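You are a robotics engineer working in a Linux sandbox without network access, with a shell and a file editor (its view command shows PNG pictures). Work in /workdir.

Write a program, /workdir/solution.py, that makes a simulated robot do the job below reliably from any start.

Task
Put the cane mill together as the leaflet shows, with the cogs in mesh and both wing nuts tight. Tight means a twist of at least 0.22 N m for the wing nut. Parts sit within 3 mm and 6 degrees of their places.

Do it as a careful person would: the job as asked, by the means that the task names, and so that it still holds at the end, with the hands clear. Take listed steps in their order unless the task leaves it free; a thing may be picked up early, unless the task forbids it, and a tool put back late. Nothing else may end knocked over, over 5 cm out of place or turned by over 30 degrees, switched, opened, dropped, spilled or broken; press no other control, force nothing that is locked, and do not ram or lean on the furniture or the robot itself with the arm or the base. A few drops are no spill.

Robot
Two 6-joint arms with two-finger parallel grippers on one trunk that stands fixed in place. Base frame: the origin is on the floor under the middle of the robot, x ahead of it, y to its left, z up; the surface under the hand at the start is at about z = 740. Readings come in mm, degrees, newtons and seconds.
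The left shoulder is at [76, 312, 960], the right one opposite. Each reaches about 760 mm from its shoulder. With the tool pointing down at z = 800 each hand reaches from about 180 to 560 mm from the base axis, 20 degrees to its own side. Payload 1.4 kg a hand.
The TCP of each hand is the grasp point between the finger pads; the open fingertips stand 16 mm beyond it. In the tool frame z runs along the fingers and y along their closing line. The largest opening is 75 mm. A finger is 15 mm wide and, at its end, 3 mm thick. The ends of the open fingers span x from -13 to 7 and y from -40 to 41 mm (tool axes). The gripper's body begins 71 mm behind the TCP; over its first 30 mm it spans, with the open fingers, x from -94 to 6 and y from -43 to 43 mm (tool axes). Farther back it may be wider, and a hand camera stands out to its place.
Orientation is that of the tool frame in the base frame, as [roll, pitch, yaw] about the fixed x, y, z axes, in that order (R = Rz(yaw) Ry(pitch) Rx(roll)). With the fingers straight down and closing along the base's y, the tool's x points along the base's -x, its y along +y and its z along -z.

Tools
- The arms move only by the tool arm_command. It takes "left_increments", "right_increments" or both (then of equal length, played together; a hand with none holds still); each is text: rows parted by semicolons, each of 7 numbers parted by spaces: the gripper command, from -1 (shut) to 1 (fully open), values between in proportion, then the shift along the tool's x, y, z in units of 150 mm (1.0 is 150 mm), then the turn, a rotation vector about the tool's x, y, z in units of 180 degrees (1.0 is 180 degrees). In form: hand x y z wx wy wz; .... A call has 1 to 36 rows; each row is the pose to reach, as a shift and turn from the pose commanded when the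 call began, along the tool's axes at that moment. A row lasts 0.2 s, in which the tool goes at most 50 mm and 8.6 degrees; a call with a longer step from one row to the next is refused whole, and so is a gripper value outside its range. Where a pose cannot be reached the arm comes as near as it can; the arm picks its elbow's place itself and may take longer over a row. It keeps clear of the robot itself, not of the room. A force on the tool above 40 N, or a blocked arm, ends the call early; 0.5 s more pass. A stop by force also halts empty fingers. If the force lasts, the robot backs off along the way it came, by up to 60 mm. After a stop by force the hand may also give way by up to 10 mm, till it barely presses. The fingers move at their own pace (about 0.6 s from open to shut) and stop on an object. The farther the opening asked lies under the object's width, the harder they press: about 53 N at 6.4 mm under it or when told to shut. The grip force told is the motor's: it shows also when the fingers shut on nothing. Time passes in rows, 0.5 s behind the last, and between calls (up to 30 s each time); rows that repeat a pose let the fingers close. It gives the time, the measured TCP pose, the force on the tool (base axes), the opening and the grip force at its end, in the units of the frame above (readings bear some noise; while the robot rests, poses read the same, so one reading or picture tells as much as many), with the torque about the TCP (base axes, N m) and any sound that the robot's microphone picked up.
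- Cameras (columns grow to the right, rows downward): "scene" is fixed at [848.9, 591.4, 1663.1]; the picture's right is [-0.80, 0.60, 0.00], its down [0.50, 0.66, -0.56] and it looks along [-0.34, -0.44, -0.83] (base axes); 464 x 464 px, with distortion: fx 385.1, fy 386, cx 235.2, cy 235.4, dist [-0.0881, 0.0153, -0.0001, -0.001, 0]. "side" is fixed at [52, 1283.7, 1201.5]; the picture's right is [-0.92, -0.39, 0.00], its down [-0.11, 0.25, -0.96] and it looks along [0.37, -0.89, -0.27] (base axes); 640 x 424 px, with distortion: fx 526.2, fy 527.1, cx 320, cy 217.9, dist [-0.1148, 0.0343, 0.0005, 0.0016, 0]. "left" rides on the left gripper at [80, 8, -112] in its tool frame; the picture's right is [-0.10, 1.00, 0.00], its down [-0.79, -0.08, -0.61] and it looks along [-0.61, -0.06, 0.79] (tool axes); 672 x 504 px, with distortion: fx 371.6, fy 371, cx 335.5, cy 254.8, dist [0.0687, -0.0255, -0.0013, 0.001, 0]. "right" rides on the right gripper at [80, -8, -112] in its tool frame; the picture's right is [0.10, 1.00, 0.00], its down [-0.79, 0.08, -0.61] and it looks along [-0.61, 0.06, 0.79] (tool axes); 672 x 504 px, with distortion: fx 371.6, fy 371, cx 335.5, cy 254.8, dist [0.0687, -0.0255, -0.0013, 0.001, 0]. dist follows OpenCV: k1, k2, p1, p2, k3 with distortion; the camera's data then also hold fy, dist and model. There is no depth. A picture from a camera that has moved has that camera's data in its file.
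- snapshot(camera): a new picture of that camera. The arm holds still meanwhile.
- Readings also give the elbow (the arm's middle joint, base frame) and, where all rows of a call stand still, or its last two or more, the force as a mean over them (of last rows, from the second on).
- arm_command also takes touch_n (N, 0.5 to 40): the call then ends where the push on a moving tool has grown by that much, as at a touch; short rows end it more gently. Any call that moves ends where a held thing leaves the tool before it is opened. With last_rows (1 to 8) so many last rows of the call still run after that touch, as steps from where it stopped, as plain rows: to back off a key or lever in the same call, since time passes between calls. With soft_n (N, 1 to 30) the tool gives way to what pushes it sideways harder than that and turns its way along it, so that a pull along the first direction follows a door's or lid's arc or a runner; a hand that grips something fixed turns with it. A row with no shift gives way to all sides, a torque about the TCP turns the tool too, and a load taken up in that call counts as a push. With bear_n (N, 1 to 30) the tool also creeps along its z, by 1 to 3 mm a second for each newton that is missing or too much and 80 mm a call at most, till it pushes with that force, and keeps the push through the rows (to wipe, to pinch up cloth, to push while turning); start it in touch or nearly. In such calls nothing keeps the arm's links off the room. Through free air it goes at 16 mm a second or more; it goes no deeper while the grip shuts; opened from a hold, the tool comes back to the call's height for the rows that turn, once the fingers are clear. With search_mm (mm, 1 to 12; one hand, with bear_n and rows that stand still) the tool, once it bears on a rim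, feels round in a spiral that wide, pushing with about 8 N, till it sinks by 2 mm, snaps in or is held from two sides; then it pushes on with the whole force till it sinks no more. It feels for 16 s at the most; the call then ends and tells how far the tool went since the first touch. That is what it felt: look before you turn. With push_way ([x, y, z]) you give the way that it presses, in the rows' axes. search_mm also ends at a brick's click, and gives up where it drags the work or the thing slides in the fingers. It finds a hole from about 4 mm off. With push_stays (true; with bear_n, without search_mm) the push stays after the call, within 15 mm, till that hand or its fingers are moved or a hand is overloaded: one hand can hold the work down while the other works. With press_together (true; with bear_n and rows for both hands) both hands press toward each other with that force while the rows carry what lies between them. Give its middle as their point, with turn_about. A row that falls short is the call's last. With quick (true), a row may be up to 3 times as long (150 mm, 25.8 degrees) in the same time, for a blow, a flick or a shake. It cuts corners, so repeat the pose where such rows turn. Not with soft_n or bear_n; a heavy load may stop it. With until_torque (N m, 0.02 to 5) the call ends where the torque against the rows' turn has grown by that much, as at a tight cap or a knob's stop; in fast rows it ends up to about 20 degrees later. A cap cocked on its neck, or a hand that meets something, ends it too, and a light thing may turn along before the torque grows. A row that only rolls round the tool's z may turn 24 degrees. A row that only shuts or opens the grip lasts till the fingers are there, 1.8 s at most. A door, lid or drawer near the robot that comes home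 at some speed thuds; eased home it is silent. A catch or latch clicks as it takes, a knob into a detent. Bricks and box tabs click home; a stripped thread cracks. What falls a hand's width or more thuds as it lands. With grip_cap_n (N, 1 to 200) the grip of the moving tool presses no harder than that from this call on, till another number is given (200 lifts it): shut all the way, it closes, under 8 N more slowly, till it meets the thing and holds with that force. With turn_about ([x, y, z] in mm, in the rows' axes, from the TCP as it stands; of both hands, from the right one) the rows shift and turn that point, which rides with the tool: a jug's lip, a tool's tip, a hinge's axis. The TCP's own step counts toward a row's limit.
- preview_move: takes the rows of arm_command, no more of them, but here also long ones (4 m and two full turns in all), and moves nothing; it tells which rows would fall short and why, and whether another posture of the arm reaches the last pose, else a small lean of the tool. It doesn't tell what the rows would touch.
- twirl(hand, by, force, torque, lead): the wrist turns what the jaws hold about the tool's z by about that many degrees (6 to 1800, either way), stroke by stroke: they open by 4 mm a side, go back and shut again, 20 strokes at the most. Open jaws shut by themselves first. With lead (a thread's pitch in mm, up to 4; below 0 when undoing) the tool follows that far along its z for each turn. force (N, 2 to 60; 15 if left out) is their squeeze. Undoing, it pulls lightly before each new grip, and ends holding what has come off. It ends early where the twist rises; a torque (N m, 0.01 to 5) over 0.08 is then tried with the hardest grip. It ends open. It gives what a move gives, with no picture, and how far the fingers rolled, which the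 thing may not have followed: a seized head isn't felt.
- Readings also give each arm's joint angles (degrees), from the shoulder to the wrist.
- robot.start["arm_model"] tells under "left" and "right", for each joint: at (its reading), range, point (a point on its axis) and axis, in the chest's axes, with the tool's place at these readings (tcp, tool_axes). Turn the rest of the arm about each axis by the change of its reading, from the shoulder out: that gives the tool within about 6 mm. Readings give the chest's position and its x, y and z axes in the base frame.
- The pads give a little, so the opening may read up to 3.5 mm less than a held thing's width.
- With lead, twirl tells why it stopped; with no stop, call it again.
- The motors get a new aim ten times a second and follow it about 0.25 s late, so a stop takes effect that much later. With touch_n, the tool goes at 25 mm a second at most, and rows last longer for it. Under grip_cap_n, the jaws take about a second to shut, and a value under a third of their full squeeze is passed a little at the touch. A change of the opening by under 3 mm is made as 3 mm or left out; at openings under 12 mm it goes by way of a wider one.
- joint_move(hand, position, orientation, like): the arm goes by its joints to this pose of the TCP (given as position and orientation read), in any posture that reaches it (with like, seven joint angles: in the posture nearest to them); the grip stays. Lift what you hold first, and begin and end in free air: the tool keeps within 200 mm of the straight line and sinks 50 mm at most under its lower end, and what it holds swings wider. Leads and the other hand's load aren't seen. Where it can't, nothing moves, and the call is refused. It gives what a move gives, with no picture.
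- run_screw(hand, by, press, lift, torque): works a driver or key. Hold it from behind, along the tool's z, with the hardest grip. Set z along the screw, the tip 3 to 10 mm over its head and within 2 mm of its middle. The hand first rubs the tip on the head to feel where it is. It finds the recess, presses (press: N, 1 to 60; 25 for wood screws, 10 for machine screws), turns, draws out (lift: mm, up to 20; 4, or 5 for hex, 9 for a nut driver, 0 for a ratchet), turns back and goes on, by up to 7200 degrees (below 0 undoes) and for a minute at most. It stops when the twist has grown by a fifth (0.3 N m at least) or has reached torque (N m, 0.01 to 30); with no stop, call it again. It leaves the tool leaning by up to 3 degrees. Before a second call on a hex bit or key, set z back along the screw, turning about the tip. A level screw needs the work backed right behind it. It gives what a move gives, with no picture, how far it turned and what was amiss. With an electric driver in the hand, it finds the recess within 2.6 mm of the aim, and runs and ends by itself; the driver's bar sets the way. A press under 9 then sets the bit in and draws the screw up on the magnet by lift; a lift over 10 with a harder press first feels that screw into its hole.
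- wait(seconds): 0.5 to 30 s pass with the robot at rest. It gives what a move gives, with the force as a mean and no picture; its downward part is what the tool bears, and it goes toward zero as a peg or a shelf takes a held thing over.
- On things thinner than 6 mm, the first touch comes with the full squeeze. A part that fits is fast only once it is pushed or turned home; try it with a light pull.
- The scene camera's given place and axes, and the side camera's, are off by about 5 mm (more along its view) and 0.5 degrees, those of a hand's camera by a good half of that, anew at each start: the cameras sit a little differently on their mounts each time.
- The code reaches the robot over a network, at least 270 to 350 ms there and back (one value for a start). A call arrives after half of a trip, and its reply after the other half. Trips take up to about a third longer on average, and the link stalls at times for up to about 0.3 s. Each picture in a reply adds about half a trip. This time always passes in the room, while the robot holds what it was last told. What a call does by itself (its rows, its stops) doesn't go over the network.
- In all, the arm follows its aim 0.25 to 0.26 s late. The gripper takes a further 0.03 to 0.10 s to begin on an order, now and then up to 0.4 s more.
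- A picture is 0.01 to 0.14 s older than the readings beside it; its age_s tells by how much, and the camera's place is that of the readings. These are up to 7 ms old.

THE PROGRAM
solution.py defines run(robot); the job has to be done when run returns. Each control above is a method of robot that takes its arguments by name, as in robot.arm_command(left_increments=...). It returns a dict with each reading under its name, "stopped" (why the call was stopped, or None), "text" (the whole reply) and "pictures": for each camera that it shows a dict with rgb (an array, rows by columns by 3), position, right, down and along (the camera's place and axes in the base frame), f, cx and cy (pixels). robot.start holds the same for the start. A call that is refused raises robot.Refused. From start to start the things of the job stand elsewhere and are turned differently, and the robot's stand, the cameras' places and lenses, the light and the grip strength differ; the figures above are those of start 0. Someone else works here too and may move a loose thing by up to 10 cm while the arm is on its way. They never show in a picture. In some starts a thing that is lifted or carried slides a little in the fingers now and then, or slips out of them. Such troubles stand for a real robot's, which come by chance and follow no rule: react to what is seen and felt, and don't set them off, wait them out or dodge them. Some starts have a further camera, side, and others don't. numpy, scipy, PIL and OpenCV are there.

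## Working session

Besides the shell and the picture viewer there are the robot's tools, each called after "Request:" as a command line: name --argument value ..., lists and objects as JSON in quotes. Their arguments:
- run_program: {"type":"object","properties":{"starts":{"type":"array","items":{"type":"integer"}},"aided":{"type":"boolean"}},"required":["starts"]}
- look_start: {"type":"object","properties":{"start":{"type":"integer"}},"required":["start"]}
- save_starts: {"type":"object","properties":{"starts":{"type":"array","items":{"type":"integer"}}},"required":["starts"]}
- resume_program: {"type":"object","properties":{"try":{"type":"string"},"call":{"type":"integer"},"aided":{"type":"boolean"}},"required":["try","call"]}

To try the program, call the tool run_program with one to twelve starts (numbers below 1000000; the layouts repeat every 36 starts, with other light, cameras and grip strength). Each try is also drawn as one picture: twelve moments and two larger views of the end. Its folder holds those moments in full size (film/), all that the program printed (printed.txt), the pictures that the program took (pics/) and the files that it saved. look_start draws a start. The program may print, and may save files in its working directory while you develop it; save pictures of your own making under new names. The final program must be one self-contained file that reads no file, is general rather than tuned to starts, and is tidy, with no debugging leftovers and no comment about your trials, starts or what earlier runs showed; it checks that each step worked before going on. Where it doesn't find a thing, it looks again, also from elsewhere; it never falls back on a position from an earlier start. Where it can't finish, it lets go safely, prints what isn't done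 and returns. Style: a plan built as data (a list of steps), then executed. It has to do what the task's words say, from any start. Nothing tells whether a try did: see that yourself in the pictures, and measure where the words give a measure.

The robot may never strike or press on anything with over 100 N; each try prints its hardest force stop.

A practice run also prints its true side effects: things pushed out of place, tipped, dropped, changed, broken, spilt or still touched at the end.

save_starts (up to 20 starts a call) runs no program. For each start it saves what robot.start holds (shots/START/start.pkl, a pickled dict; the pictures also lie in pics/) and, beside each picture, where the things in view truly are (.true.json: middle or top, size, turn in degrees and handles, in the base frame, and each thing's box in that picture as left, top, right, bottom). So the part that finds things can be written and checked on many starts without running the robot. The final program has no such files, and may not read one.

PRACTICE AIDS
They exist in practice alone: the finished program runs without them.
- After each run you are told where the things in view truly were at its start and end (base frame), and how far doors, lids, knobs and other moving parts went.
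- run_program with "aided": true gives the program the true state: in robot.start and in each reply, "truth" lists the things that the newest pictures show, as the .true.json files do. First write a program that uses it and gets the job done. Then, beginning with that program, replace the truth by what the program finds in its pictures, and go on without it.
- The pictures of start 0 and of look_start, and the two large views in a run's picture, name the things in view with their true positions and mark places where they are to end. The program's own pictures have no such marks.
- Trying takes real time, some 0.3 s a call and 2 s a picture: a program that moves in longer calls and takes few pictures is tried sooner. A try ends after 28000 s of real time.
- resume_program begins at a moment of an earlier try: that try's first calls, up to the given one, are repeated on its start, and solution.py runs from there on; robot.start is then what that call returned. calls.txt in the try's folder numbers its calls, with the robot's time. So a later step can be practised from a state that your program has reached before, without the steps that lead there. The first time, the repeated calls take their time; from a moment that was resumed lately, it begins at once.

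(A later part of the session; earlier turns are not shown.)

```bash
cd /workdir/runs; ls | tr '\n' ' '; cd ../src; cat h_cell.py i_survey.py
```

```text
002_start1 004_start0 005_start0 006_start0 006_start2 006_start3 007_start0 007_start2 008_start0 009_start1 009_start10 009_start11 009_start12 009_start14 009_start2 009_start22 009_start25 009_start3 009_start35 009_start4 009_start7 010_start13 010_start24 010_start30 010_start33 010_start4 010_start7 011_start24 011_start33 011_start4 012_start24 012_start4 013_start24 013_start4 014_start4 015_start4 016_start13 016_start30 016_start33 016_start4 016_start7 017_start4 018_start13 018_start24 018_start30 018_start33 018_start4 018_start7 019_start33 019_start4 019_start7 020_start13 020_start2 020_start30 020_start33 020_start4 020_start9 021_start13 021_start30 021_start33 021_start4 021_start9 022_start33 023_start33 024_start36 024_start40 024_start45 024_start49 024_start56 024_start59 024_start66 024_start69 025_start59 026_start59 027_start59 028_start15 028_start2 028_start21 028_start28 028_start49 028_start59 028_start66 028_start8 029_start100 029_start101 029_start102 029_start103 030_start104 030_start105 030_start106 030_start107 # ------------------------------------------------------------------------------ the workplace

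LANDMARKS = ("post", "guide", "beam")
CAMERA_DOUBT = vec(3, 3, 3, 0.5, 0.5, 0.5)      # how far a hand's camera may be from where its arm tells


class Cell:
    """Both arms and all that stands on the table: safe ways to move, and looking at things."""

    def __init__(self, robot):
        self.robot, self.things, self.missing, self.bed, self.built = robot, [], [], None, {}
        self.dice = np.random.default_rng(0)
        self.arms = {name: Arm(robot, name) for name in ("left", "right")}

    def other(self, arm):
        return self.arms["right" if arm.side > 0 else "left"]

    def nearest(self, point):
        return self.arms["left" if point[1] > 0 else "right"]

    def loose(self, kind):
        """The things of this kind that are not built in yet."""
        return [thing for thing in self.things if thing.kind == kind and not thing.seat]

    def besides(self, *things):
        return [thing for thing in self.things if thing not in things]

    def landmarks(self):
        return [self.bed] + [thing for thing in self.things if thing.seat and thing.kind in LANDMARKS]

    def clearances(self, arm, postures, obstacles=None, opening=None, load=None, tips=True):
        """For each posture, how near the arm and its load come to the obstacles (40 mm at the most).

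        Without tips, the ends of the fingers count as 6 mm higher: they may come close to what is under them.
        """
        balls = [arm.balls(posture, arm.width if opening is None else opening, load) for posture in postures]
        centres, radii = np.array([ball[0] for ball in balls]), balls[0][1]
        if not tips:
            for ball, posture in zip(centres, postures):
                ends = np.linalg.norm(ball - arm.tool_at(posture).p, axis=1) < 55
                ball[ends, 2] = np.maximum(ball[ends, 2], ball[ends, 2].min() + 6)
        gaps = np.minimum(centres[..., 2] - radii - TABLE, 40)
        reach = (radii + 40)[:, None]
        low, high = centres - reach, centres + reach
        lowest, highest = low.min((0, 1)), high.max((0, 1))
        for thing in self.besides(arm.held) + self.other(arm).limbs() if obstacles is None else obstacles:
            corners = thing.pose(thing.model.corners)
            least, most = corners.min(0), corners.max(0)
            if (lowest < most).all() and (highest > least).all():
                near = (low < most).all(2) & (high > least).all(2)
                apart = thing.model.gaps(thing.pose.inv()(centres[near])) - np.broadcast_to(radii, near.shape)[near]
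                gaps[near] = np.minimum(gaps[near], apart)
        return gaps.min(1)

    def way_out(self, arm, pose, opening=None):
        """The nearest pose with room all round, from which a straight slide leads to this one."""
        load, things = arm.load(), self.besides(arm.held)
        shifts = [vec(0, 0, rise) for rise in (0, 15, 30, 50, 75)]
        shifts += [rot_z(turned) @ vec(aside, 0, rise) for turned in range(0, 360, 45)
                   for aside, rise in ((18, 12), (36, 12), (56, 15))]
        found = []
        for shift in sorted(shifts, key=lambda shift: norm(shift * (1.3, 1.3, 1))):
            if arm.room(pose.shifted(shift)) > -2:
                postures = [arm.posture_for(pose.shifted(share * shift)) for share in np.linspace(0, 1, 5)]
                gaps = self.clearances(arm, postures, things, opening, load)
                if gaps.min() > min(gaps[0], 6) - 1:
                    found.append((gaps[-1] - 0.05 * norm(shift), shift))
                    if gaps[-1] > 16:
                        break
        return pose.shifted(best_of(found)[1]) if found else pose

    def route(self, arm, goal, margin, opening):
        """The corners of a short way to the goal posture that keeps this far from everything, or None."""
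        load, ends = arm.load(), np.array([arm.posture, goal])
        end_places = np.array([arm.tool_at(end).p for end in ends])
        end_gaps = self.clearances(arm, ends, None, opening, load)

        def free(postures):
            away = np.linalg.norm([arm.tool_at(posture).p - end_places for posture in postures], axis=2)
            needed = np.minimum((end_gaps - 3 + away * margin / 200).min(1), margin)
            return self.clearances(arm, postures, None, opening, load) >= needed

        @functools.lru_cache(None)
        def clear(i, j):
            count = 3 + int(np.abs((corners[j] - corners[i]) * (9, 9, 7, 4, 3, 2)).sum() / 16)
            postures = np.linspace(corners[i], corners[j], count)
            return all(free(some).all() for some in (postures[count // 2::count], postures[::3], postures[1::3], postures[2::3]))

        shifts = [(0, 0, 30), (0, 0, 70), (0, 0, 130), (-70, 0, 20), (-70, 0, 90), (0, -50 * arm.side, 60), (0, 50 * arm.side, 60)]
        corners = [*ends, *[arm.posture_for(arm.tool_at(end).shifted(shift)) for end in ends for shift in shifts]]
        corners += [ends[0] + share * (goal - ends[0]) + (0, -back, bend, level * (back - bend), 0, 0)
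                    for share, level in ((0, 1), (0.3, 0.6), (0.5, 0.6), (0.7, 0.6), (1, 1))
                    for back, bend in ((8, 0), (18, 4), (30, 14), (45, 22))]
        corners += [corner + self.dice.normal(0, (10, 8, 12, 20, 15, 25)) for corner in corners * (margin < 20) * 2]
        corners = np.clip(corners, np.minimum(LOWEST, ends.min(0)), np.maximum(HIGHEST, ends.max(0)))
        if clear(0, 1):
            return corners[1:2]
        efforts = np.abs((corners[:, None] - corners) * (1.4, 1.6, 1.2, 1, 1, 1)).max(2) + 6
        efforts[:, ~free(corners)] = np.inf
        for _ in range(600):
            before, way = dijkstra(efforts, indices=0, return_predecessors=True)[1], [1]
            if before[1] < 0:
                break
            while way[0]:
                way.insert(0, before[way[0]])
            blocked = next((leg for leg in zip(way, way[1:]) if not clear(*leg)), None)
            if blocked is None:
                return corners[way[1:]]
            efforts[blocked] = np.inf
        return None

    def withdraw(self, arm):
        """Slides the hand out to where it has room."""
        for _ in range(3):
            out = self.way_out(arm, arm.tool)
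            if norm(out.p - arm.tool.p) < 1:
                break
            arm.slide(out, 50, learn=False)

    def make_way(self, arm, poses):
        """Sends the other arm off if it is where this one has to go."""
        postures, other = [arm.posture_for(pose) for pose in poses], self.other(arm)
        free = self.clearances(arm, postures, [], load=arm.load())
        if (self.clearances(arm, postures, other.limbs(), load=arm.load()) < np.minimum(free, 30)).any():
            self.park(other)

    def move(self, arm, pose, margins=(24, 14), **options):
        """Takes the hand to the pose round all that is in the way; tells whether there was a way."""
        self.withdraw(arm)
        arm.fix, arm.watching = Pose(), False
        for margin in margins:
            corners = self.route(arm, arm.posture_for(pose), margin, max(arm.width, options.get("opening", 0)))
            if corners is not None:
                stopped = arm.travel(corners, pace=0.8 if arm.held else 1.0, **options)
                if stopped:
                    raise Trouble(f"the {arm.name} arm was stopped: {stopped}")
                return True
        return False

    def go(self, arm, pose, **options):
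        """The same, with the other arm sent off if need be."""
        self.make_way(arm, [pose])
        if not self.move(arm, pose, (24,), **options):
            self.park(self.other(arm))
            if not self.move(arm, pose, (24, 14, 8), **options):
                raise Trouble(f"there is no clear way for the {arm.name} arm")

    def park(self, arm):
        """Takes the arm out of the other one's way."""
        if arm.side * arm.tool.p[1] < 330:
            self.move(arm, Pose((370, 400 * arm.side, TABLE + 230), aimed(0, 5)), (24, 14, 8))
        arm.watching = False

    def picture(self, arm):
        """A new view from this hand, in which the other arm is known to hide things."""
        view = arm.snapshot()
        view.screens += [(limb.model, view.pose.inv() @ limb.pose, 3) for limb in self.other(arm).limbs()]
        return view

    def face(self, arm, point, distance, pitch, swing=0.0):
        """A view of the point, as nearly from this distance and side as is safe."""
        self.park(self.other(arm))
        changes = itertools.product((0, 20, -20, 45, -45), (0, 10, -10, 20, 35), (0, 0.15, 0.3, 0.6, -0.2))
        for more_swing, more_pitch, farther in sorted(changes, key=lambda c: norm(np.multiply(c, (1, 1.5, 120)))):
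            pose = arm.facing(point, distance * (1 + farther), pitch + more_pitch, swing + more_swing)
            if arm.room(pose) > 2 and self.clearances(arm, [arm.posture_for(pose)], opening=75)[0] > 25:
                self.go(arm, pose, opening=arm.opening if arm.held else 75, rest=2)
                return self.look(arm)[0] if self.bed else self.picture(arm)
        raise Trouble(f"the {arm.name} camera cannot get a view")

    def watch(self, arm, poses, sights):
        """Places the other hand's camera where it shows the sights (things) while this arm goes to the poses."""
        eye = self.other(arm)
        limbs = [limb for pose in [*poses, arm.tool] for limb in arm.limbs(arm.posture_for(pose))]
        scene, view = self.besides(arm.held) + limbs[:3], View(eye.first_picture)
        view.screens = [(hand_model(75), eye.mount.inv(), 1.5)]
        middle = np.mean([thing.pose(thing.model.middle) for thing in sights], 0)
        own_sight = (poses[0] @ arm.mount).p - middle

        def worth(pose):
            view.pose = pose @ eye.mount
            seen = [sum(visible_edges(view, thing, scene)[2].sum() for thing in things) + 2
                    for things in [self.landmarks(), *zip(sights)]]
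            sight = view.pose.p - middle
            crossing = min(norm(np.cross(sight, own_sight)) / norm(sight) / norm(own_sight), 0.85)
            return crossing * np.exp(np.log(seen).mean()) / norm(sight) ** 2

        def clear(pose):
            return self.clearances(eye, [eye.posture_for(pose)], self.things + limbs, 75)[0] > 35

        places = [eye.facing(middle - lower * UP, distance, pitch, swing)
                  for distance in (230, 270, 320, 380) for lower in (0, 0.3 * (middle[2] - self.bed.pose.p[2]))
                  for pitch in range(5, 60, 10) for swing in (-60, -40, -20, 0, 20, 40, 60)]
        ranked = sorted((pose for pose in places if eye.room(pose) > 3), key=worth, reverse=True)
        best = next(filter(clear, ranked), None)
        if best is None:
            self.park(eye)
        elif not (eye.watching and clear(eye.tool) and worth(eye.tool) > 0.9 * worth(best)):
            eye.watching = self.move(eye, best, opening=75, rest=2)

    def look(self, arm, unsure=()):
        """Takes pictures at the mill and corrects by them the poses of the hands and of the held thing.

        Also corrects those of the unsure things, each within its spread.
        """
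        arms, held = [arm] + [self.other(arm)] * self.other(arm).watching, arm.held
        views = [self.picture(one) for one in arms]
        if held:
            held.pose = arm.tool @ arm.grasp
        for one, view in zip(arms, views):
            find_camera(view, self.landmarks(), self.things)
            one.correct(view)
        spreads = {view: loose(*CAMERA_DOUBT) for view in views} | dict(unsure)
        marks = self.landmarks() + [thing for thing in unsure if thing.kind not in LANDMARKS]
        if held:
            held.pose = arm.tool @ arm.grasp
            find_held(views, held, marks, self.things, spreads, arm.tool)
        else:
            fit(views, marks, self.things, spreads, (2, 1.5, 1, 1))
        for one, view in zip(arms, views):
            one.correct(view)
        if held:
            arm.grasp = arm.tool.inv() @ held.pose
        return views


def find_camera(view, marks, scene):
    """Fits a view's pose to the landmarks; unless they show well at once, it also starts from askew."""
    start, found = view.pose, []
    for askew in itertools.product((0, -1, 1), (0, -1, 1), (0,)):
        view.pose = start @ Pose(R=turn(askew))
        fit([view], marks, scene, {view: loose(*CAMERA_DOUBT)}, (6, 5, 4, 3, 2, 1.5, 1))
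        supports, counts = np.array([edge_support([view], mark, scene) for mark in marks]).T
        support = supports @ counts / (counts.sum() + 10)
        found.append((support - 0.004 * norm(view.pose.minus(start) / CAMERA_DOUBT) ** 2, view.pose))
        if found[0][0] > 0.62 or counts.sum() < 25:
            break
    view.pose = best_of(found)[1]


def find_held(views, thing, marks, scene, spreads, tool):
    """Fits the views together with a thing in the first one's hand, which may have slid or swung in the fingers."""
    lever, across, found = thing.pose.p - tool.p, tool.R[:, 1], []
    slides = hinged(block_diag(np.c_[UP, np.cross(across, UP)], across[:, None]), lever)
    spreads = spreads | {thing: hinged(loose(1.2, 0.5, 1.2, 0.3, 1.5, 1, axes=tool.R), lever)}
    starts = {owner: owner.pose for owner in spreads}
    for drop, reach, swing in ((0, 0, 0), (0, 2, 4), (3, 6, 9), (18, 10, 9)):
        set_poses(starts | {thing: starts[thing].shifted(-drop * UP)})
        if reach:
            search(views, thing, scene, slides * (reach, 1 + reach / 4, swing), (6, 4, 2))
        fit(views, marks + [thing], scene, spreads, (4, 3, 3, 2, 2, 1.5, 1, 1, 1), thing)
        support = np.mean([edge_support([view], thing, scene)[0] for view in views])
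        found.append((support - 0.03 * (reach > 0) - 0.03 * (drop > 0), {owner: owner.pose for owner in spreads}))
        if found[0][0] > 0.6:
            break
    note("slide", tuple(pair[0] for pair in found))
    set_poses(best_of(found)[1])
# -------------------------------------------------------------------------- the first survey

def rough_bed(views):
    """The bed's pose, from the green that the views show at the height of its top."""
    spacing = 3.0
    xs, ys = np.arange(200, 900, spacing), np.arange(-450, 450, spacing)
    grid = np.stack([*np.meshgrid(xs, ys, indexing="ij"), np.full((len(xs), len(ys)), TABLE + BED_HEIGHT)], -1)
    votes = np.zeros(grid.shape[:2], np.float32)
    for view in views:
        seen = view.shows(grid.reshape(-1, 3)).reshape(votes.shape)
        votes += seen * (sample(view.likeness("bed"), view.project(grid)[0]) - 0.4)
    patch = np.stack(np.meshgrid(*[np.arange(-60, 61) * spacing] * 2, [-1.0], indexing="ij"), -1).reshape(-1, 3)
    found = []
    for yaw in np.arange(-140, -39, 2.0):
        gaps = MODELS["bed"].gaps(patch @ rot_z(yaw)).reshape(121, 121)
        stencil = (1.0 * (gaps < 0) - 0.5 * ((gaps > 6) & (gaps < 24))).astype(np.float32)
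        match = cv2.filter2D(votes, -1, stencil / (gaps < 0).sum(), borderType=cv2.BORDER_CONSTANT)
        found.append((match.max(), *grid[np.unravel_index(match.argmax(), match.shape)], yaw))
    score, *spot = max(found)
    return upright(*spot), score


def sight_bed(view):
    """The bed's pose in the camera's frame and how exactly the view tells it, or None."""
    rough = rough_bed([view])[0]
    for along in (0, -25, -50, -75, 25, 50):
        bed = Thing("bed", rough @ upright(along, 0, 0))
        scope = np.c_[loose(14, 14, 0, 5, 5, 4), np.r_[0.06 * (bed.pose.p - view.pose.p), 0, 0, 0]]
        search([view], bed, [], scope, (10, 10, 6, 6, 4, 4))
        fit([view], [bed], [], {bed: loose(6, 6, 6, 3, 3, 2)}, (5, 4, 4, 3, 3, 2))
        told = fit([view], [bed], [], {bed: loose(6, 6, 6, 3, 3, 2)}, (3, 2, 1.5, 1, 1, 1))[bed]
        support, count = edge_support([view], bed, [])
        if support > 0.7 and count > 100:
            return view.pose.inv() @ bed.pose, told
    return None


def calibrate(arms, sightings, bed):
    """Finds both arms' errors and the bed's pose from sightings (arm, posture, seen pose, told)."""
    size = len(USUAL_ERRORS)

    def unpack(amounts):
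        errors = {arm: USUAL_ERRORS + ERROR_SIZES * amounts[k * size:][:size] for k, arm in enumerate(arms)}
        return errors, bed.nudged(loose(30, 30, 0, 0, 0, 5) @ amounts[-3:])

    weights = []
    for arm, posture, _, told in sightings:
        places, axes, _ = chain(posture)
        play = np.vstack([np.radians(lever_rates(places + arm.shoulder, axes, bed.p)), axes.T]) * PLAY
        doubt = 4 * np.linalg.inv(told + 1e-3 * np.eye(6)) + play @ play.T + np.diag([0.1] * 3 + [0.002] * 3)
        weights.append(np.linalg.inv(np.linalg.cholesky(doubt)))

    def misses(amounts):
        errors, pose = unpack(amounts)
        found = [weight @ (arm.tool_at(posture, errors[arm]) @ arm.mount @ seen).minus(pose)
                 for (arm, posture, seen, _), weight in zip(sightings, weights)]
        return np.concatenate([miss / (1 + (miss / 3) ** 2) ** 0.25 for miss in found] + [amounts])

    best = least_squares(misses, np.zeros(len(arms) * size + 3), ftol=1e-4)
    errors, pose = unpack(best.x)
    for arm in arms:
        arm.errors = errors[arm]
    return pose


def get_bearings(cell):
    """Finds the bed and, by looking at it from several sides, the errors of both arms."""
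    unknown = Model(box((280, 900), (-650, 650), (0, 155)), box((680, 950), (-350, 450), (0, 290)))
    cell.things = [Thing("unknown", Pose((0, 0, TABLE)), unknown)]
    for arm in cell.arms.values():
        arm.find_mount()
        if arm.tool.p[2] < TABLE + 200:
            arm.travel([arm.posture + (0, -12, 0, 12, 0, 0)])
        cell.park(arm)
    pose, score = rough_bed([View(picture) for picture in cell.robot.start["pictures"].values()])
    if score < 0.3:
        pose = upright(500, 0, TABLE + BED_HEIGHT, -90)
    sightings, views = [], []
    for arm in cell.arms.values():
        count = 0
        for distance, pitch, swing, aside in ((360, 5, 15, 0), (260, 25, -20, 0), (270, 12, 50, 0), (380, 10, 0, 90),
                                              (380, 10, 0, -90), (300, 20, 20, 0), (300, 0, -10, 0)):
            view = cell.face(arm, pose((aside, -30, 0)), distance, pitch, swing * arm.side)
            views.append((arm, view, arm.stand))
            sighting = sight_bed(view)
            if sighting:
                sightings.append((arm, arm.stand, *sighting))
                pose = calibrate(list(cell.arms.values()), sightings, pose)
                count += 1
            if count == 3:
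                break
        else:
            raise Trouble("the bed is not to be seen")
        for ahead, aside, pitch in ((700, 330, 22), (600, 370, 12), (500, 300, 4), (400, 380, -5), (340, 300, -10)):
            views.append((arm, cell.face(arm, vec(ahead, aside * arm.side, TABLE), 360, pitch), arm.stand))
        cell.park(arm)
    for arm, view, posture in views:
        view.pose = arm.tool_at(posture) @ arm.mount
    cell.bed = Thing("bed", pose)
    cell.things = [cell.bed]
    return [view for _, view, _ in views]


# What lies on the table, in the order in which it is looked for: kind, number, height of its foot.
STOCK = (("side roller", 3, 6), ("post", 2, 0), ("beam", 1, 0), ("guide", 1, 0), ("crank", 1, 0), ("grip", 1, 0),
         ("strainer", 1, 0), ("bush", 6, 0), ("wing nut", 2, 0))


def find_leaflet(views, bed):
    """The leaflet behind the bed, by the outline within which the views are whiter than just outside."""
    rim, middle = MODELS["leaflet"].edges(UP)[0][::2], np.mean(SHEET, 0)
    pairs, dice = middle + np.multiply.outer((0.96, 1.08), rim - middle), np.random.default_rng(0)
    whites = [view.tints() @ np.float32([-1, 1, 1]) for view in views]
    best = vec(bed.pose.p[0] + 210, bed.pose.p[1], -90)
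    for count, scope in ((5000, 1), (1000, 0.25), (400, 0.07)):
        tries = best + scope * dice.uniform(-1, 1, (count, 3)) * (90, 220, 20)
        points = np.array([upright(x, y, TABLE, yaw)(pairs) for x, y, yaw in tries])
        scores = np.zeros(count)
        for view, white in zip(views, whites):
            inner, outer = sample(white, view.project(points)[0]).swapaxes(0, 1)
            scores += (np.clip(inner - outer, -0.3, 0.3) * (inner > 0.1) * view.frames(points[:, 1])).sum(1)
        best = tries[scores.argmax()]
    leaflet = Thing("leaflet", upright(*best[:2], TABLE, best[2]))
    fit(views, [leaflet], [bed], {leaflet: loose(5, 5, 0, 0, 0, 1)}, (6, 4, 3, 2))
    return leaflet


def find_rack(rollers):
    """The rack in which the rollers stand in a row."""
    places = np.array([roller.pose.p[:2] for roller in rollers])
    along = np.linalg.svd(places - places.mean(0))[2][0]
    return Thing("rack", upright(*places.mean(0), TABLE, np.degrees(np.arctan2(*along[::-1]))))


def find_drive(cell, views):
    """Tells the drive roller by the longer end of its shaft."""
    end = Model(Round(5.5, 118, 145, weights=(0, 1, 0)))

    def length(roller):
        supports = []
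        for view in sorted(views, key=lambda view: -visibility(view, Thing("end", roller.pose, end), cell.things))[:3]:
            thing = Thing("side roller", roller.pose)
            pin_down(view, thing, cell.besides(roller), 6, 15)
            thing = Thing("end", thing.pose, end)
            fit([view], [thing], [], {thing: loose(1, 1, 0, 0, 0, 0)}, (2, 1.5, 1))
            supports.append(edge_support([view], thing, [])[0])
        return np.mean(supports)

    drive = max(cell.loose("side roller"), key=length)
    drive.kind, drive.model = "drive roller", MODELS["drive roller"]
    return drive


def find_square(cell, roller):
    """Finds how the square end of the drive roller is turned, which its teeth leave open."""
    top, others, spins = roller.pose((0, 0, 110)), cell.besides(roller), (0, 30, -30)
    supports = np.zeros(len(spins))
    for count, swing in enumerate((-25, 20, -5, 45)):
        view = cell.face(cell.nearest(top), top, 180, 25, swing + cell.dice.uniform(-8, 8))
        seen = Thing(roller.kind, roller.pose)
        pin_down(view, seen, others, 5, 8, DEPTHS[:3])
        for k, spin in enumerate(spins):
            square = Thing("square", seen.pose @ upright(0, 0, 0, spin), Model(SQUARE_END))
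            fit([view], [square], others, {square: loose(1, 1, 1.5, 0, 0, 3)}, (4, 3, 2, 1.5, 1, 1))
            supports[k] += edge_support([view], square, others)[0]
        note("square end", tuple(supports), seen.pose.minus(roller.pose))
        if count and np.diff(np.sort(supports))[-1] > 0.2:
            break
    roller.pose = roller.pose @ upright(0, 0, 0, spins[supports.argmax()] + seen.pose.minus(roller.pose)[5])


def survey(cell):
    """Finds the bed and all the parts, looking from more places while any is missing."""
    views = get_bearings(cell)
    cell.things.append(find_leaflet(views[::2], cell.bed))
    for kind, count, foot in STOCK:
        cell.things += detect(views, kind, upright(0, 0, foot), cell.things, count, 2 * count + 12, 0.33)
        cell.missing += [Thing(kind, None) for _ in range(count - len(cell.loose(kind)))]
        if kind == "side roller":
            find_missing(cell)
            cell.things.append(find_rack(cell.loose(kind)))
    find_missing(cell)
    find_square(cell, find_drive(cell, views))


# ------------------------------------------------------------- looking for what has gone astray

def likely_lies(views, thing, scene):
    """Poses in all stances and turns, at the thing's place and at the strongest patch of its colour near by."""
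    body = thing.model.body
    middle = thing.pose(body.middle)
    for stance in STANCES[thing.kind]:
        peaks = [pose(body.middle) for pose in colour_peaks(views, thing.kind, stance, scene)[:3]]
        peaks = [peak for peak in peaks if norm(peak - middle) < 130][:1]
        spins = range(0, PERIODS.get(thing.kind, 30) if abs(stance.R[2, 2]) > 0.99 else 360, 30)
        for spot, spin in itertools.product([middle] + [peak for peak in peaks if norm((peak - middle)[:2]) > 10], spins):
            pose = upright(0, 0, ground(scene, spot[None])[0], spin) @ stance
            yield pose.shifted((spot - pose(body.middle)) * (1, 1, 0))


def find_lie(views, thing, scene):
    """Finds in which stance, or how askew, a thing lies about its place; returns how well two views show it."""
    second, starts = views[1].pose, list(likely_lies(views, thing, scene))

    def attempt(start, shift, askew, bonus=0.0):
        thing.pose, views[1].pose = start, second
        if shift:
            search(views, thing, scene, loose(shift, shift, 4 + 8 * askew, 12 * askew, 12 * askew, 15), (10, 6, 4, 2))
        fit(views, [thing], scene, {thing: loose(3, 3, 3, *[1 + 6 * askew] * 2, 6), views[1]: loose(2, 2, 2, 0, 0, 0)},
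            (6, 4, 3, 2, 1.5, 1, 1))
        shown = np.mean([confirmation(view, thing, scene) + 0.6 * overlap(view, thing, scene) - 0.4 * wrong_cog(view, thing)
                         for view in views])
        return shown - clash(thing, scene) * (not bonus) - 0.06 * askew + bonus, thing.pose

    known = thing.pose
    found = [attempt(known, 0, 0, 0.03), attempt(known, 12, 1)]
    found += [attempt(start, 12, askew) for start in starts for askew in (0, 1)]
    best, period = best_of(found)[1], PERIODS.get(thing.kind, 0)
    for flip, spin in itertools.product((0, 180), {0, period / 3, 2 * period / 3}):
        found.append(attempt(best @ Pose().turned_about(thing.model.body.middle, rot_x(flip) @ rot_z(spin)), 0, 1))
    merit, thing.pose = best_of(found)
    note("examined", thing.kind, round(merit, 2), thing.pose.p, thing.pose.tilt, thing.pose.R[:, 2], *[(f[0] * 100, round(f[1].tilt)) for f in sorted(found, key=lambda f: -f[0])[1:5] + found[-3:]])
    return merit


def examine(cell, thing):
    """Looks at a thing from near and from two sides and finds how it lies; tells whether it is there at all."""
    middle = thing.pose(thing.model.body.middle)
    views = [cell.face(cell.nearest(middle), middle, 170 + thing.model.radius, pitch, swing + cell.dice.uniform(-15, 15))
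             for pitch, swing in ((5, -30), (25, 30))]
    return find_lie(views, thing, cell.besides(thing)) > 0.52


def candidates(cell, lost):
    """Things that may be the lost one: where it last was or may have dropped into, round about, all over the table."""
    near, views, refuted = (lost.pose or cell.bed.pose).p[:2], [], []
    for pose in lost.haunts or [lost.pose] * bool(lost.pose):
        if norm(pose.p[:2] - near) < 30:
            yield Thing(lost.kind, pose)
    spots = sorted(itertools.product((380, 640), (-430, -150, 150, 430)), key=lambda spot: norm(spot - near))
    for spot in [near, (near + lost.haunts[0].p[:2]) / 2 if lost.haunts else near, *spots, *spots]:
        point = vec(*spot, TABLE)
        views.append(cell.face(cell.nearest(point), point, 330, 5, cell.dice.uniform(-40, 40)))
        found = [thing for stance in STANCES[lost.kind]
                 for thing in detect(views[-2:], lost.kind, stance, cell.things + refuted, 1, 6, 0.25)]
        note("sought", point, *[(thing.support, *thing.pose.p, thing.pose.tilt) for thing in found])
        for thing in sorted(found, key=lambda thing: -thing.support):
            if not clash(thing, [cell.bed] + refuted):
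                refuted.append(Thing(thing.kind, thing.pose))
                yield thing


def find_missing(cell):
    """Finds each part that has gone astray or has not been seen yet."""
    while cell.missing:
        for thing in candidates(cell, cell.missing[0]):
            cell.things.append(thing)
            with contextlib.suppress(Trouble):
                if examine(cell, thing):
                    break
            cell.things.remove(thing)
        else:
            raise Trouble(f"the {cell.missing[0].kind} is nowhere to be seen")
        del cell.missing[0]
```

Request:
run_program --starts '[113,114,124,125,126,127,134,135]'

```text
start 113: the program ran to its end; ended at 2760 s after 1306 calls; force stops 0; side effects: none; picture: runs/031_start113/film.png
truly, at the start (base frame, mm): brass bush middle [567.0, 302.0, 749.0], turned -85.0 degrees; brass bush middle [471.0, 307.0, 749.0], turned -55.0 degrees; brass bush middle [640.0, 315.0, 749.0], turned -106.0 degrees; brass bush middle [396.0, 448.0, 749.0], turned -106.0 degrees; brass bush middle [497.0, 389.0, 749.0], turned -71.0 degrees; brass bush middle [575.0, 349.0, 749.0], turned -79.0 degrees; long drive roller middle [506.0, 227.0, 819.0], turned -91.0 degrees; side roller middle [418.0, 228.0, 803.0], turned -91.0 degrees; side roller middle [594.0, 225.0, 803.0], turned -91.0 degrees; mill post middle [403.0, 528.0, 781.0], turned -107.0 degrees; mill post middle [473.0, 540.0, 781.0], turned -83.0 degrees; green top beam middle [553.0, -179.0, 749.0], turned 1.0 degrees; cane guide middle [685.0, -363.0, 771.0], turned -63.0 degrees; juice strainer middle [484.0, -365.0, 752.0], turned -69.0 degrees; red crank middle [626.0, -251.0, 761.0], turned 7.0 degrees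; crank grip middle [584.0, -329.0, 763.0], turned -92.0 degrees
truly, at the end (base frame, mm): brass bush middle [567.0, 302.0, 749.0], turned -85.0 degrees; brass bush middle [520.0, -11.0, 773.0], turned -69.0 degrees; brass bush middle [640.0, 315.0, 749.0], turned -106.0 degrees; brass bush middle [520.0, 40.0, 773.0], turned -157.0 degrees; brass bush middle [520.0, 93.0, 773.0], turned -101.0 degrees; brass bush middle [575.0, 349.0, 749.0], turned -79.0 degrees; long drive roller middle [521.0, 41.0, 840.0], turned -92.0 degrees; side roller middle [520.0, 93.0, 824.0], turned -99.0 degrees; side roller middle [520.0, -11.0, 824.0], turned -106.0 degrees; mill post middle [519.0, 153.0, 815.0], turned 180.0 degrees; mill post middle [519.0, -73.0, 815.0], turned -179.0 degrees; green top beam middle [435.0, 413.0, 749.0], turned -150.0 degrees; cane guide middle [476.0, 14.0, 805.0], turned -90.0 degrees; juice strainer middle [466.0, 86.0, 776.0], turned -21.0 degrees; red crank middle [626.0, -251.0, 761.0], turned 7.0 degrees; crank grip middle [584.0, -329.0, 763.0], turned -92.0 degrees

start 114: the program ran to its end; ended at 2992 s after 1538 calls; force stops 0; side effects: none; picture: runs/031_start114/film.png
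truly, at the start (base frame, mm): brass bush middle [383.0, 250.0, 749.0], turned -115.0 degrees; brass bush middle [489.0, 358.0, 749.0], turned -83.0 degrees; brass bush middle [550.0, 371.0, 749.0], turned -63.0 degrees; brass bush middle [383.0, 357.0, 749.0], turned -113.0 degrees; brass bush middle [532.0, 423.0, 749.0], turned -81.0 degrees; brass bush middle [660.0, 363.0, 749.0], turned -82.0 degrees; long drive roller middle [581.0, 247.0, 819.0], turned -88.0 degrees; side roller middle [493.0, 245.0, 803.0], turned -88.0 degrees; side roller middle [669.0, 249.0, 803.0], turned -88.0 degrees; mill post middle [438.0, 350.0, 781.0], turned -105.0 degrees; mill post middle [591.0, 453.0, 781.0], turned -122.0 degrees; green top beam middle [515.0, -173.0, 749.0], turned 7.0 degrees; cane guide middle [704.0, -324.0, 771.0], turned -116.0 degrees; juice strainer middle [601.0, -346.0, 752.0], turned -82.0 degrees; red crank middle [526.0, -260.0, 761.0], turned -2.0 degrees; crank grip middle [446.0, -406.0, 763.0], turned -103.0 degrees
truly, at the end (base frame, mm): brass bush middle [519.0, 92.0, 773.0], turned -126.0 degrees; brass bush middle [489.0, 358.0, 749.0], turned -83.0 degrees; brass bush middle [519.0, -12.0, 773.0], turned -76.0 degrees; brass bush middle [383.0, 357.0, 749.0], turned -113.0 degrees; brass bush middle [520.0, 41.0, 773.0], turned -135.0 degrees; brass bush middle [660.0, 363.0, 749.0], turned -82.0 degrees; long drive roller middle [520.0, 41.0, 840.0], turned -95.0 degrees; side roller middle [519.0, -12.0, 824.0], turned -103.0 degrees; side roller middle [519.0, 93.0, 824.0], turned -96.0 degrees; mill post middle [521.0, -72.0, 815.0], turned -90.0 degrees; mill post middle [519.0, 153.0, 815.0], turned 180.0 degrees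; green top beam middle [357.0, 44.0, 749.0], turned 90.0 degrees; cane guide middle [476.0, 14.0, 805.0], turned -90.0 degrees; juice strainer middle [465.0, 85.0, 776.0], turned -33.0 degrees; red crank middle [526.0, -260.0, 761.0], turned -2.0 degrees; crank grip middle [446.0, -406.0, 763.0], turned -103.0 degrees

start 124: the program ran to its end; ended at 2988 s after 1116 calls; force stops 0; side effects: none; picture: runs/031_start124/film.png
truly, at the start (base frame, mm): brass bush middle [383.0, 362.0, 749.0], turned -109.0 degrees; brass bush middle [475.0, 344.0, 749.0], turned -97.0 degrees; brass bush middle [653.0, 328.0, 749.0], turned -89.0 degrees; brass bush middle [453.0, 421.0, 749.0], turned -113.0 degrees; brass bush middle [529.0, 343.0, 749.0], turned -115.0 degrees; brass bush middle [514.0, 427.0, 749.0], turned -80.0 degrees; long drive roller middle [549.0, 239.0, 819.0], turned -89.0 degrees; side roller middle [461.0, 237.0, 803.0], turned -89.0 degrees; side roller middle [637.0, 240.0, 803.0], turned -89.0 degrees; mill post middle [589.0, 391.0, 781.0], turned -119.0 degrees; mill post middle [673.0, 383.0, 781.0], turned -125.0 degrees; green top beam middle [527.0, -146.0, 749.0], turned 7.0 degrees; cane guide middle [626.0, -265.0, 771.0], turned -89.0 degrees; juice strainer middle [472.0, -337.0, 752.0], turned -67.0 degrees; red crank middle [502.0, -251.0, 761.0], turned 15.0 degrees; crank grip middle [589.0, -350.0, 763.0], turned -66.0 degrees
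truly, at the end (base frame, mm): brass bush middle [519.0, 92.0, 773.0], turned -140.0 degrees; brass bush middle [520.0, 40.0, 873.0], turned -136.0 degrees; brass bush middle [519.0, 92.0, 873.0], turned -111.0 degrees; brass bush middle [520.0, 40.0, 773.0], turned -167.0 degrees; brass bush middle [519.0, -11.0, 873.0], turned -154.0 degrees; brass bush middle [520.0, -12.0, 773.0], turned -119.0 degrees; long drive roller middle [519.0, 40.0, 840.0], turned -90.0 degrees; side roller middle [519.0, -11.0, 824.0], turned -104.0 degrees; side roller middle [519.0, 92.0, 824.0], turned -100.0 degrees; mill post middle [520.0, -71.0, 815.0], turned -89.0 degrees; mill post middle [520.0, 152.0, 815.0], turned -89.0 degrees; green top beam middle [520.0, 41.0, 865.0], turned 90.0 degrees; cane guide middle [476.0, 14.0, 805.0], turned -90.0 degrees; juice strainer middle [467.0, 86.0, 776.0], turned -16.0 degrees; red crank middle [518.0, -18.0, 918.0], turned -92.0 degrees; crank grip middle [591.0, -69.0, 752.0], turned -74.0 degrees

start 125: the program ran to its end; ended at 2957 s after 1116 calls; force stops 0; side effects: none; picture: runs/031_start125/film.png
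truly, at the start (base frame, mm): brass bush middle [433.0, 358.0, 749.0], turned -99.0 degrees; brass bush middle [553.0, 343.0, 749.0], turned -106.0 degrees; brass bush middle [676.0, 343.0, 749.0], turned -121.0 degrees; brass bush middle [376.0, 452.0, 749.0], turned -109.0 degrees; brass bush middle [448.0, 460.0, 749.0], turned -111.0 degrees; brass bush middle [748.0, 383.0, 749.0], turned -83.0 degrees; long drive roller middle [459.0, 270.0, 819.0], turned -95.0 degrees; side roller middle [371.0, 277.0, 803.0], turned -95.0 degrees; side roller middle [547.0, 263.0, 803.0], turned -95.0 degrees; mill post middle [497.0, 456.0, 781.0], turned -87.0 degrees; mill post middle [605.0, 467.0, 781.0], turned -100.0 degrees; green top beam middle [546.0, -153.0, 749.0], turned 5.0 degrees; cane guide middle [717.0, -295.0, 771.0], turned -64.0 degrees; juice strainer middle [519.0, -337.0, 752.0], turned -79.0 degrees; red crank middle [446.0, -224.0, 761.0], turned 1.0 degrees; crank grip middle [672.0, -402.0, 763.0], turned -126.0 degrees
truly, at the end (base frame, mm): brass bush middle [519.0, 92.0, 773.0], turned -135.0 degrees; brass bush middle [519.0, -11.0, 873.0], turned -155.0 degrees; brass bush middle [520.0, -12.0, 773.0], turned -146.0 degrees; brass bush middle [520.0, 40.0, 773.0], turned -163.0 degrees; brass bush middle [520.0, 40.0, 873.0], turned -163.0 degrees; brass bush middle [519.0, 92.0, 873.0], turned -111.0 degrees; long drive roller middle [520.0, 40.0, 840.0], turned -91.0 degrees; side roller middle [519.0, 92.0, 824.0], turned -105.0 degrees; side roller middle [520.0, -11.0, 824.0], turned -102.0 degrees; mill post middle [520.0, -72.0, 815.0], turned -90.0 degrees; mill post middle [519.0, 153.0, 815.0], turned -89.0 degrees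; green top beam middle [520.0, 41.0, 865.0], turned 90.0 degrees; cane guide middle [476.0, 14.0, 805.0], turned -90.0 degrees; juice strainer middle [465.0, 86.0, 776.0], turned -38.0 degrees; red crank middle [519.0, -18.0, 917.0], turned -91.0 degrees; crank grip middle [591.0, -50.0, 752.0], turned 113.0 degrees

start 126: the program ran to its end; ended at 3032 s after 1163 calls; force stops 0; side effects: none; picture: runs/031_start126/film.png
truly, at the start (base frame, mm): brass bush middle [479.0, 342.0, 749.0], turned -112.0 degrees; brass bush middle [542.0, 374.0, 749.0], turned -75.0 degrees; brass bush middle [698.0, 328.0, 749.0], turned -116.0 degrees; brass bush middle [616.0, 374.0, 749.0], turned -91.0 degrees; brass bush middle [484.0, 401.0, 749.0], turned -97.0 degrees; brass bush middle [646.0, 428.0, 749.0], turned -79.0 degrees; long drive roller middle [468.0, 250.0, 819.0], turned -89.0 degrees; side roller middle [380.0, 248.0, 803.0], turned -89.0 degrees; side roller middle [556.0, 252.0, 803.0], turned -89.0 degrees; mill post middle [410.0, 419.0, 781.0], turned -58.0 degrees; mill post middle [506.0, 468.0, 781.0], turned -77.0 degrees; green top beam middle [454.0, -161.0, 749.0], turned 9.0 degrees; cane guide middle [721.0, -217.0, 771.0], turned -50.0 degrees; juice strainer middle [485.0, -371.0, 752.0], turned -111.0 degrees; red crank middle [467.0, -241.0, 761.0], turned 4.0 degrees; crank grip middle [641.0, -433.0, 763.0], turned -73.0 degrees
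truly, at the end (base frame, mm): brass bush middle [520.0, 92.0, 773.0], turned -142.0 degrees; brass bush middle [520.0, 40.0, 774.0], turned -122.0 degrees; brass bush middle [520.0, 92.0, 873.0], turned -135.0 degrees; brass bush middle [520.0, -11.0, 774.0], turned -124.0 degrees; brass bush middle [519.0, -11.0, 873.0], turned -136.0 degrees; brass bush middle [519.0, 40.0, 873.0], turned -127.0 degrees; long drive roller middle [520.0, 40.0, 841.0], turned -101.0 degrees; side roller middle [520.0, 92.0, 824.0], turned -99.0 degrees; side roller middle [519.0, -11.0, 824.0], turned -97.0 degrees; mill post middle [521.0, -72.0, 815.0], turned -89.0 degrees; mill post middle [519.0, 153.0, 815.0], turned -90.0 degrees; green top beam middle [519.0, 41.0, 865.0], turned 90.0 degrees; cane guide middle [476.0, 14.0, 805.0], turned -90.0 degrees; juice strainer middle [466.0, 86.0, 776.0], turned -63.0 degrees; red crank middle [506.0, -17.0, 918.0], turned -102.0 degrees; crank grip middle [496.0, -223.0, 763.0], turned -57.0 degrees

start 127: the program ran to its end; ended at 863 s after 313 calls; force stops 0; side effects: none; picture: runs/031_start127/film.png
truly, at the start (base frame, mm): brass bush middle [504.0, 355.0, 749.0], turned -99.0 degrees; brass bush middle [614.0, 245.0, 749.0], turned -124.0 degrees; brass bush middle [609.0, 325.0, 749.0], turned -73.0 degrees; brass bush middle [409.0, 438.0, 749.0], turned -92.0 degrees; brass bush middle [528.0, 404.0, 749.0], turned -105.0 degrees; brass bush middle [644.0, 461.0, 749.0], turned -81.0 degrees; long drive roller middle [439.0, 271.0, 819.0], turned -82.0 degrees; side roller middle [351.0, 259.0, 803.0], turned -82.0 degrees; side roller middle [526.0, 283.0, 803.0], turned -82.0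 degrees; mill post middle [528.0, 532.0, 781.0], turned -88.0 degrees; mill post middle [595.0, 509.0, 781.0], turned -98.0 degrees; green top beam middle [514.0, -161.0, 749.0], turned 11.0 degrees; cane guide middle [773.0, -292.0, 771.0], turned -104.0 degrees; juice strainer middle [461.0, -324.0, 752.0], turned -91.0 degrees; red crank middle [542.0, -253.0, 761.0], turned -2.0 degrees; crank grip middle [523.0, -435.0, 763.0], turned -93.0 degrees
truly, at the end (base frame, mm): brass bush middle [504.0, 355.0, 749.0], turned -99.0 degrees; brass bush middle [614.0, 245.0, 749.0], turned -124.0 degrees; brass bush middle [520.0, -11.0, 773.0], turned -93.0 degrees; brass bush middle [519.0, 92.0, 773.0], turned -132.0 degrees; brass bush middle [519.0, 40.0, 773.0], turned -145.0 degrees; brass bush middle [644.0, 461.0, 749.0], turned -81.0 degrees; long drive roller middle [519.0, 41.0, 840.0], turned -91.0 degrees; side roller middle [519.0, 93.0, 824.0], turned -105.0 degrees; side roller middle [520.0, -11.0, 824.0], turned -102.0 degrees; mill post middle [519.0, -71.0, 815.0], turned -89.0 degrees; mill post middle [519.0, 153.0, 815.0], turned -90.0 degrees; green top beam middle [514.0, -161.0, 749.0], turned 11.0 degrees; cane guide middle [773.0, -292.0, 771.0], turned -104.0 degrees; juice strainer middle [466.0, 85.0, 776.0], turned -51.0 degrees; red crank middle [542.0, -253.0, 761.0], turned -2.0 degrees; crank grip middle [523.0, -435.0, 763.0], turned -93.0 degrees

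start 134: the program ran to its end; ended at 3626 s after 1549 calls; force stops 1, the hardest at 40 N; side effects: yd mill grip is still touched; picture: runs/031_start134/film.png
truly, at the start (base frame, mm): brass bush middle [382.0, 248.0, 749.0], turned -128.0 degrees; brass bush middle [449.0, 330.0, 749.0], turned -74.0 degrees; brass bush middle [746.0, 234.0, 749.0], turned -53.0 degrees; brass bush middle [378.0, 386.0, 749.0], turned -117.0 degrees; brass bush middle [559.0, 383.0, 749.0], turned -83.0 degrees; brass bush middle [709.0, 396.0, 749.0], turned -126.0 degrees; long drive roller middle [583.0, 233.0, 819.0], turned -104.0 degrees; side roller middle [498.0, 255.0, 803.0], turned -104.0 degrees; side roller middle [668.0, 211.0, 803.0], turned -104.0 degrees; mill post middle [462.0, 511.0, 781.0], turned -103.0 degrees; mill post middle [517.0, 469.0, 781.0], turned -112.0 degrees; green top beam middle [566.0, -166.0, 749.0], turned -7.0 degrees; cane guide middle [692.0, -285.0, 771.0], turned -121.0 degrees; juice strainer middle [522.0, -331.0, 752.0], turned -68.0 degrees; red crank middle [494.0, -262.0, 761.0], turned 1.0 degrees; crank grip middle [642.0, -386.0, 763.0], turned -92.0 degrees
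truly, at the end (base frame, mm): brass bush middle [520.0, -12.0, 773.0], turned -144.0 degrees; brass bush middle [520.0, -12.0, 873.0], turned -123.0 degrees; brass bush middle [519.0, 92.0, 873.0], turned -65.0 degrees; brass bush middle [519.0, 92.0, 773.0], turned -158.0 degrees; brass bush middle [519.0, 41.0, 873.0], turned -161.0 degrees; long drive roller middle [519.0, 41.0, 841.0], turned -50.0 degrees; side roller middle [520.0, -12.0, 824.0], turned -172.0 degrees; side roller middle [519.0, 92.0, 824.0], turned -143.0 degrees; mill post middle [519.0, -73.0, 815.0], turned -90.0 degrees; mill post middle [519.0, 153.0, 815.0], turned -91.0 degrees; green top beam middle [519.0, 40.0, 865.0], turned 90.0 degrees; cane guide middle [476.0, 14.0, 805.0], turned -90.0 degrees; juice strainer middle [466.0, 85.0, 776.0], turned -27.0 degrees; red crank middle [557.0, -4.0, 917.0], turned -50.0 degrees; wing nut middle [520.0, -72.0, 884.0], turned -147.0 degrees; wing nut middle [520.0, 152.0, 884.0], turned 168.0 degrees

start 135: the program ran to its end; ended at 2843 s after 1302 calls; force stops 0; side effects: none; picture: runs/031_start135/film.png
truly, at the start (base frame, mm): brass bush middle [487.0, 355.0, 749.0], turned -97.0 degrees; brass bush middle [683.0, 344.0, 749.0], turned -63.0 degrees; brass bush middle [571.0, 367.0, 749.0], turned -118.0 degrees; brass bush middle [418.0, 421.0, 749.0], turned -95.0 degrees; brass bush middle [567.0, 439.0, 749.0], turned -84.0 degrees; brass bush middle [501.0, 420.0, 749.0], turned -81.0 degrees; long drive roller middle [501.0, 270.0, 819.0], turned -79.0 degrees; side roller middle [414.0, 253.0, 803.0], turned -79.0 degrees; side roller middle [587.0, 287.0, 803.0], turned -79.0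 degrees; mill post middle [435.0, 484.0, 781.0], turned -114.0 degrees; mill post middle [616.0, 479.0, 781.0], turned -99.0 degrees; green top beam middle [549.0, -152.0, 749.0], turned 4.0 degrees; cane guide middle [713.0, -347.0, 771.0], turned -63.0 degrees; juice strainer middle [484.0, -346.0, 752.0], turned -69.0 degrees; red crank middle [588.0, -253.0, 761.0], turned 15.0 degrees; crank grip middle [631.0, -434.0, 763.0], turned -85.0 degrees
truly, at the end (base frame, mm): brass bush middle [520.0, 39.0, 773.0], turned -134.0 degrees; brass bush middle [683.0, 344.0, 749.0], turned -63.0 degrees; brass bush middle [571.0, 367.0, 749.0], turned -118.0 degrees; brass bush middle [418.0, 421.0, 749.0], turned -95.0 degrees; brass bush middle [520.0, -12.0, 773.0], turned -126.0 degrees; brass bush middle [519.0, 92.0, 773.0], turned -120.0 degrees; long drive roller middle [520.0, 39.0, 840.0], turned -82.0 degrees; side roller middle [519.0, 92.0, 824.0], turned -106.0 degrees; side roller middle [520.0, -13.0, 824.0], turned -113.0 degrees; mill post middle [520.0, -71.0, 815.0], turned -179.0 degrees; mill post middle [520.0, 152.0, 815.0], turned -89.0 degrees; green top beam middle [350.0, 37.0, 749.0], turned 90.0 degrees; cane guide middle [476.0, 14.0, 805.0], turned -90.0 degrees; juice strainer middle [465.0, 85.0, 776.0], turned -27.0 degrees; red crank middle [588.0, -253.0, 761.0], turned 15.0 degrees; crank grip middle [631.0, -434.0, 763.0], turned -85.0 degrees
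```

```bash
cd /workdir/runs; for s in 113 114 124 125 126 127 134 135; do echo "=== $s"; grep -v '^    ' 031_start$s/notes.txt | cut -c1-170 | uniq -c | head -60; done
```

```text
=== 113
      1 beam: the beam does not go into its place
      1 beam: the beam has slipped out of the fingers
      3 beam: the beam cannot be brought to its place
      1 beam: the beam has slipped out of the fingers
      1 beam: the beam cannot be brought to its place
      1 TROUBLE the step 'beam' keeps failing 1306
      1 real 4268 cpu 363 MB 340
=== 114
      7 beam: the beam cannot be brought to its place
      1 TROUBLE the step 'beam' keeps failing 1538
      1 real 4445 cpu 403 MB 341
=== 124
      1 right wing nut: the wing nut is not to be seen in its place
      1 !! heard thud
      1 grip: the grip is not to be seen in its place
      1 grip: the right camera cannot get a view
      1 grip: the grip lies so that no hand gets at it
      2 grip: the grip is nowhere to be seen
      1 grip: the right camera cannot get a view
      1 grip: the grip lies so that no hand gets at it
      1 TROUBLE the step 'grip' keeps failing 1116
      1 real 4759 cpu 532 MB 391
=== 125
      1 !! heard thud
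      1 grip: the grip is not to be seen in its place
      3 grip: the grip lies so that no hand gets at it
      1 grip: the grip is nowhere to be seen
      2 grip: the grip lies so that no hand gets at it
      1 TROUBLE the step 'grip' keeps failing 1116
      1 real 4802 cpu 518 MB 393
=== 126
      1 !! heard thud
      1 grip: the grip is not to be seen in its place
      1 !! heard thud
      1 grip: the grip is not to be seen in its place
      1 !! heard thud
      1 grip: the grip is not to be seen in its place
      1 !! heard thud
      1 grip: the grip is not to be seen in its place
      1 !! heard thud
      1 grip: the grip is not to be seen in its place
      2 grip: the grip is not where it was
      1 TROUBLE the step 'grip' keeps failing 1163
      1 real 4797 cpu 493 MB 384
=== 127
      7 guide: the guide lies so that no hand gets at it
      1 TROUBLE the step 'guide' keeps failing 313
      1 real 1701 cpu 261 MB 315
=== 134
      1 right post: the post has slipped out of the fingers
      1 right post: the post does not go into its place
      1 beam: the beam has slipped out of the fingers
      1 middle upper bush: the bush has slipped out of the fingers
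      1 crank: the crank has slipped out of the fingers
      2 grip: the grip does not go into its place
      1 !! heard thud
      1 grip: the grip is not where it was
      1 no checkpoint ValueError('<<run_path>.Thing object at 0x7f0968583380> is not in list')
      1 grip: the grip does not go into its place
      1 !! heard thud
      1 grip: the grip is not where it was
      1 grip: the grip is nowhere to be seen
      1 TROUBLE practice time is up 1549
      1 real 6547 cpu 471 MB 390
=== 135
      7 beam: the beam does not go into its place
      1 TROUBLE the step 'beam' keeps failing 1302
      1 real 5914 cpu 279 MB 336
```

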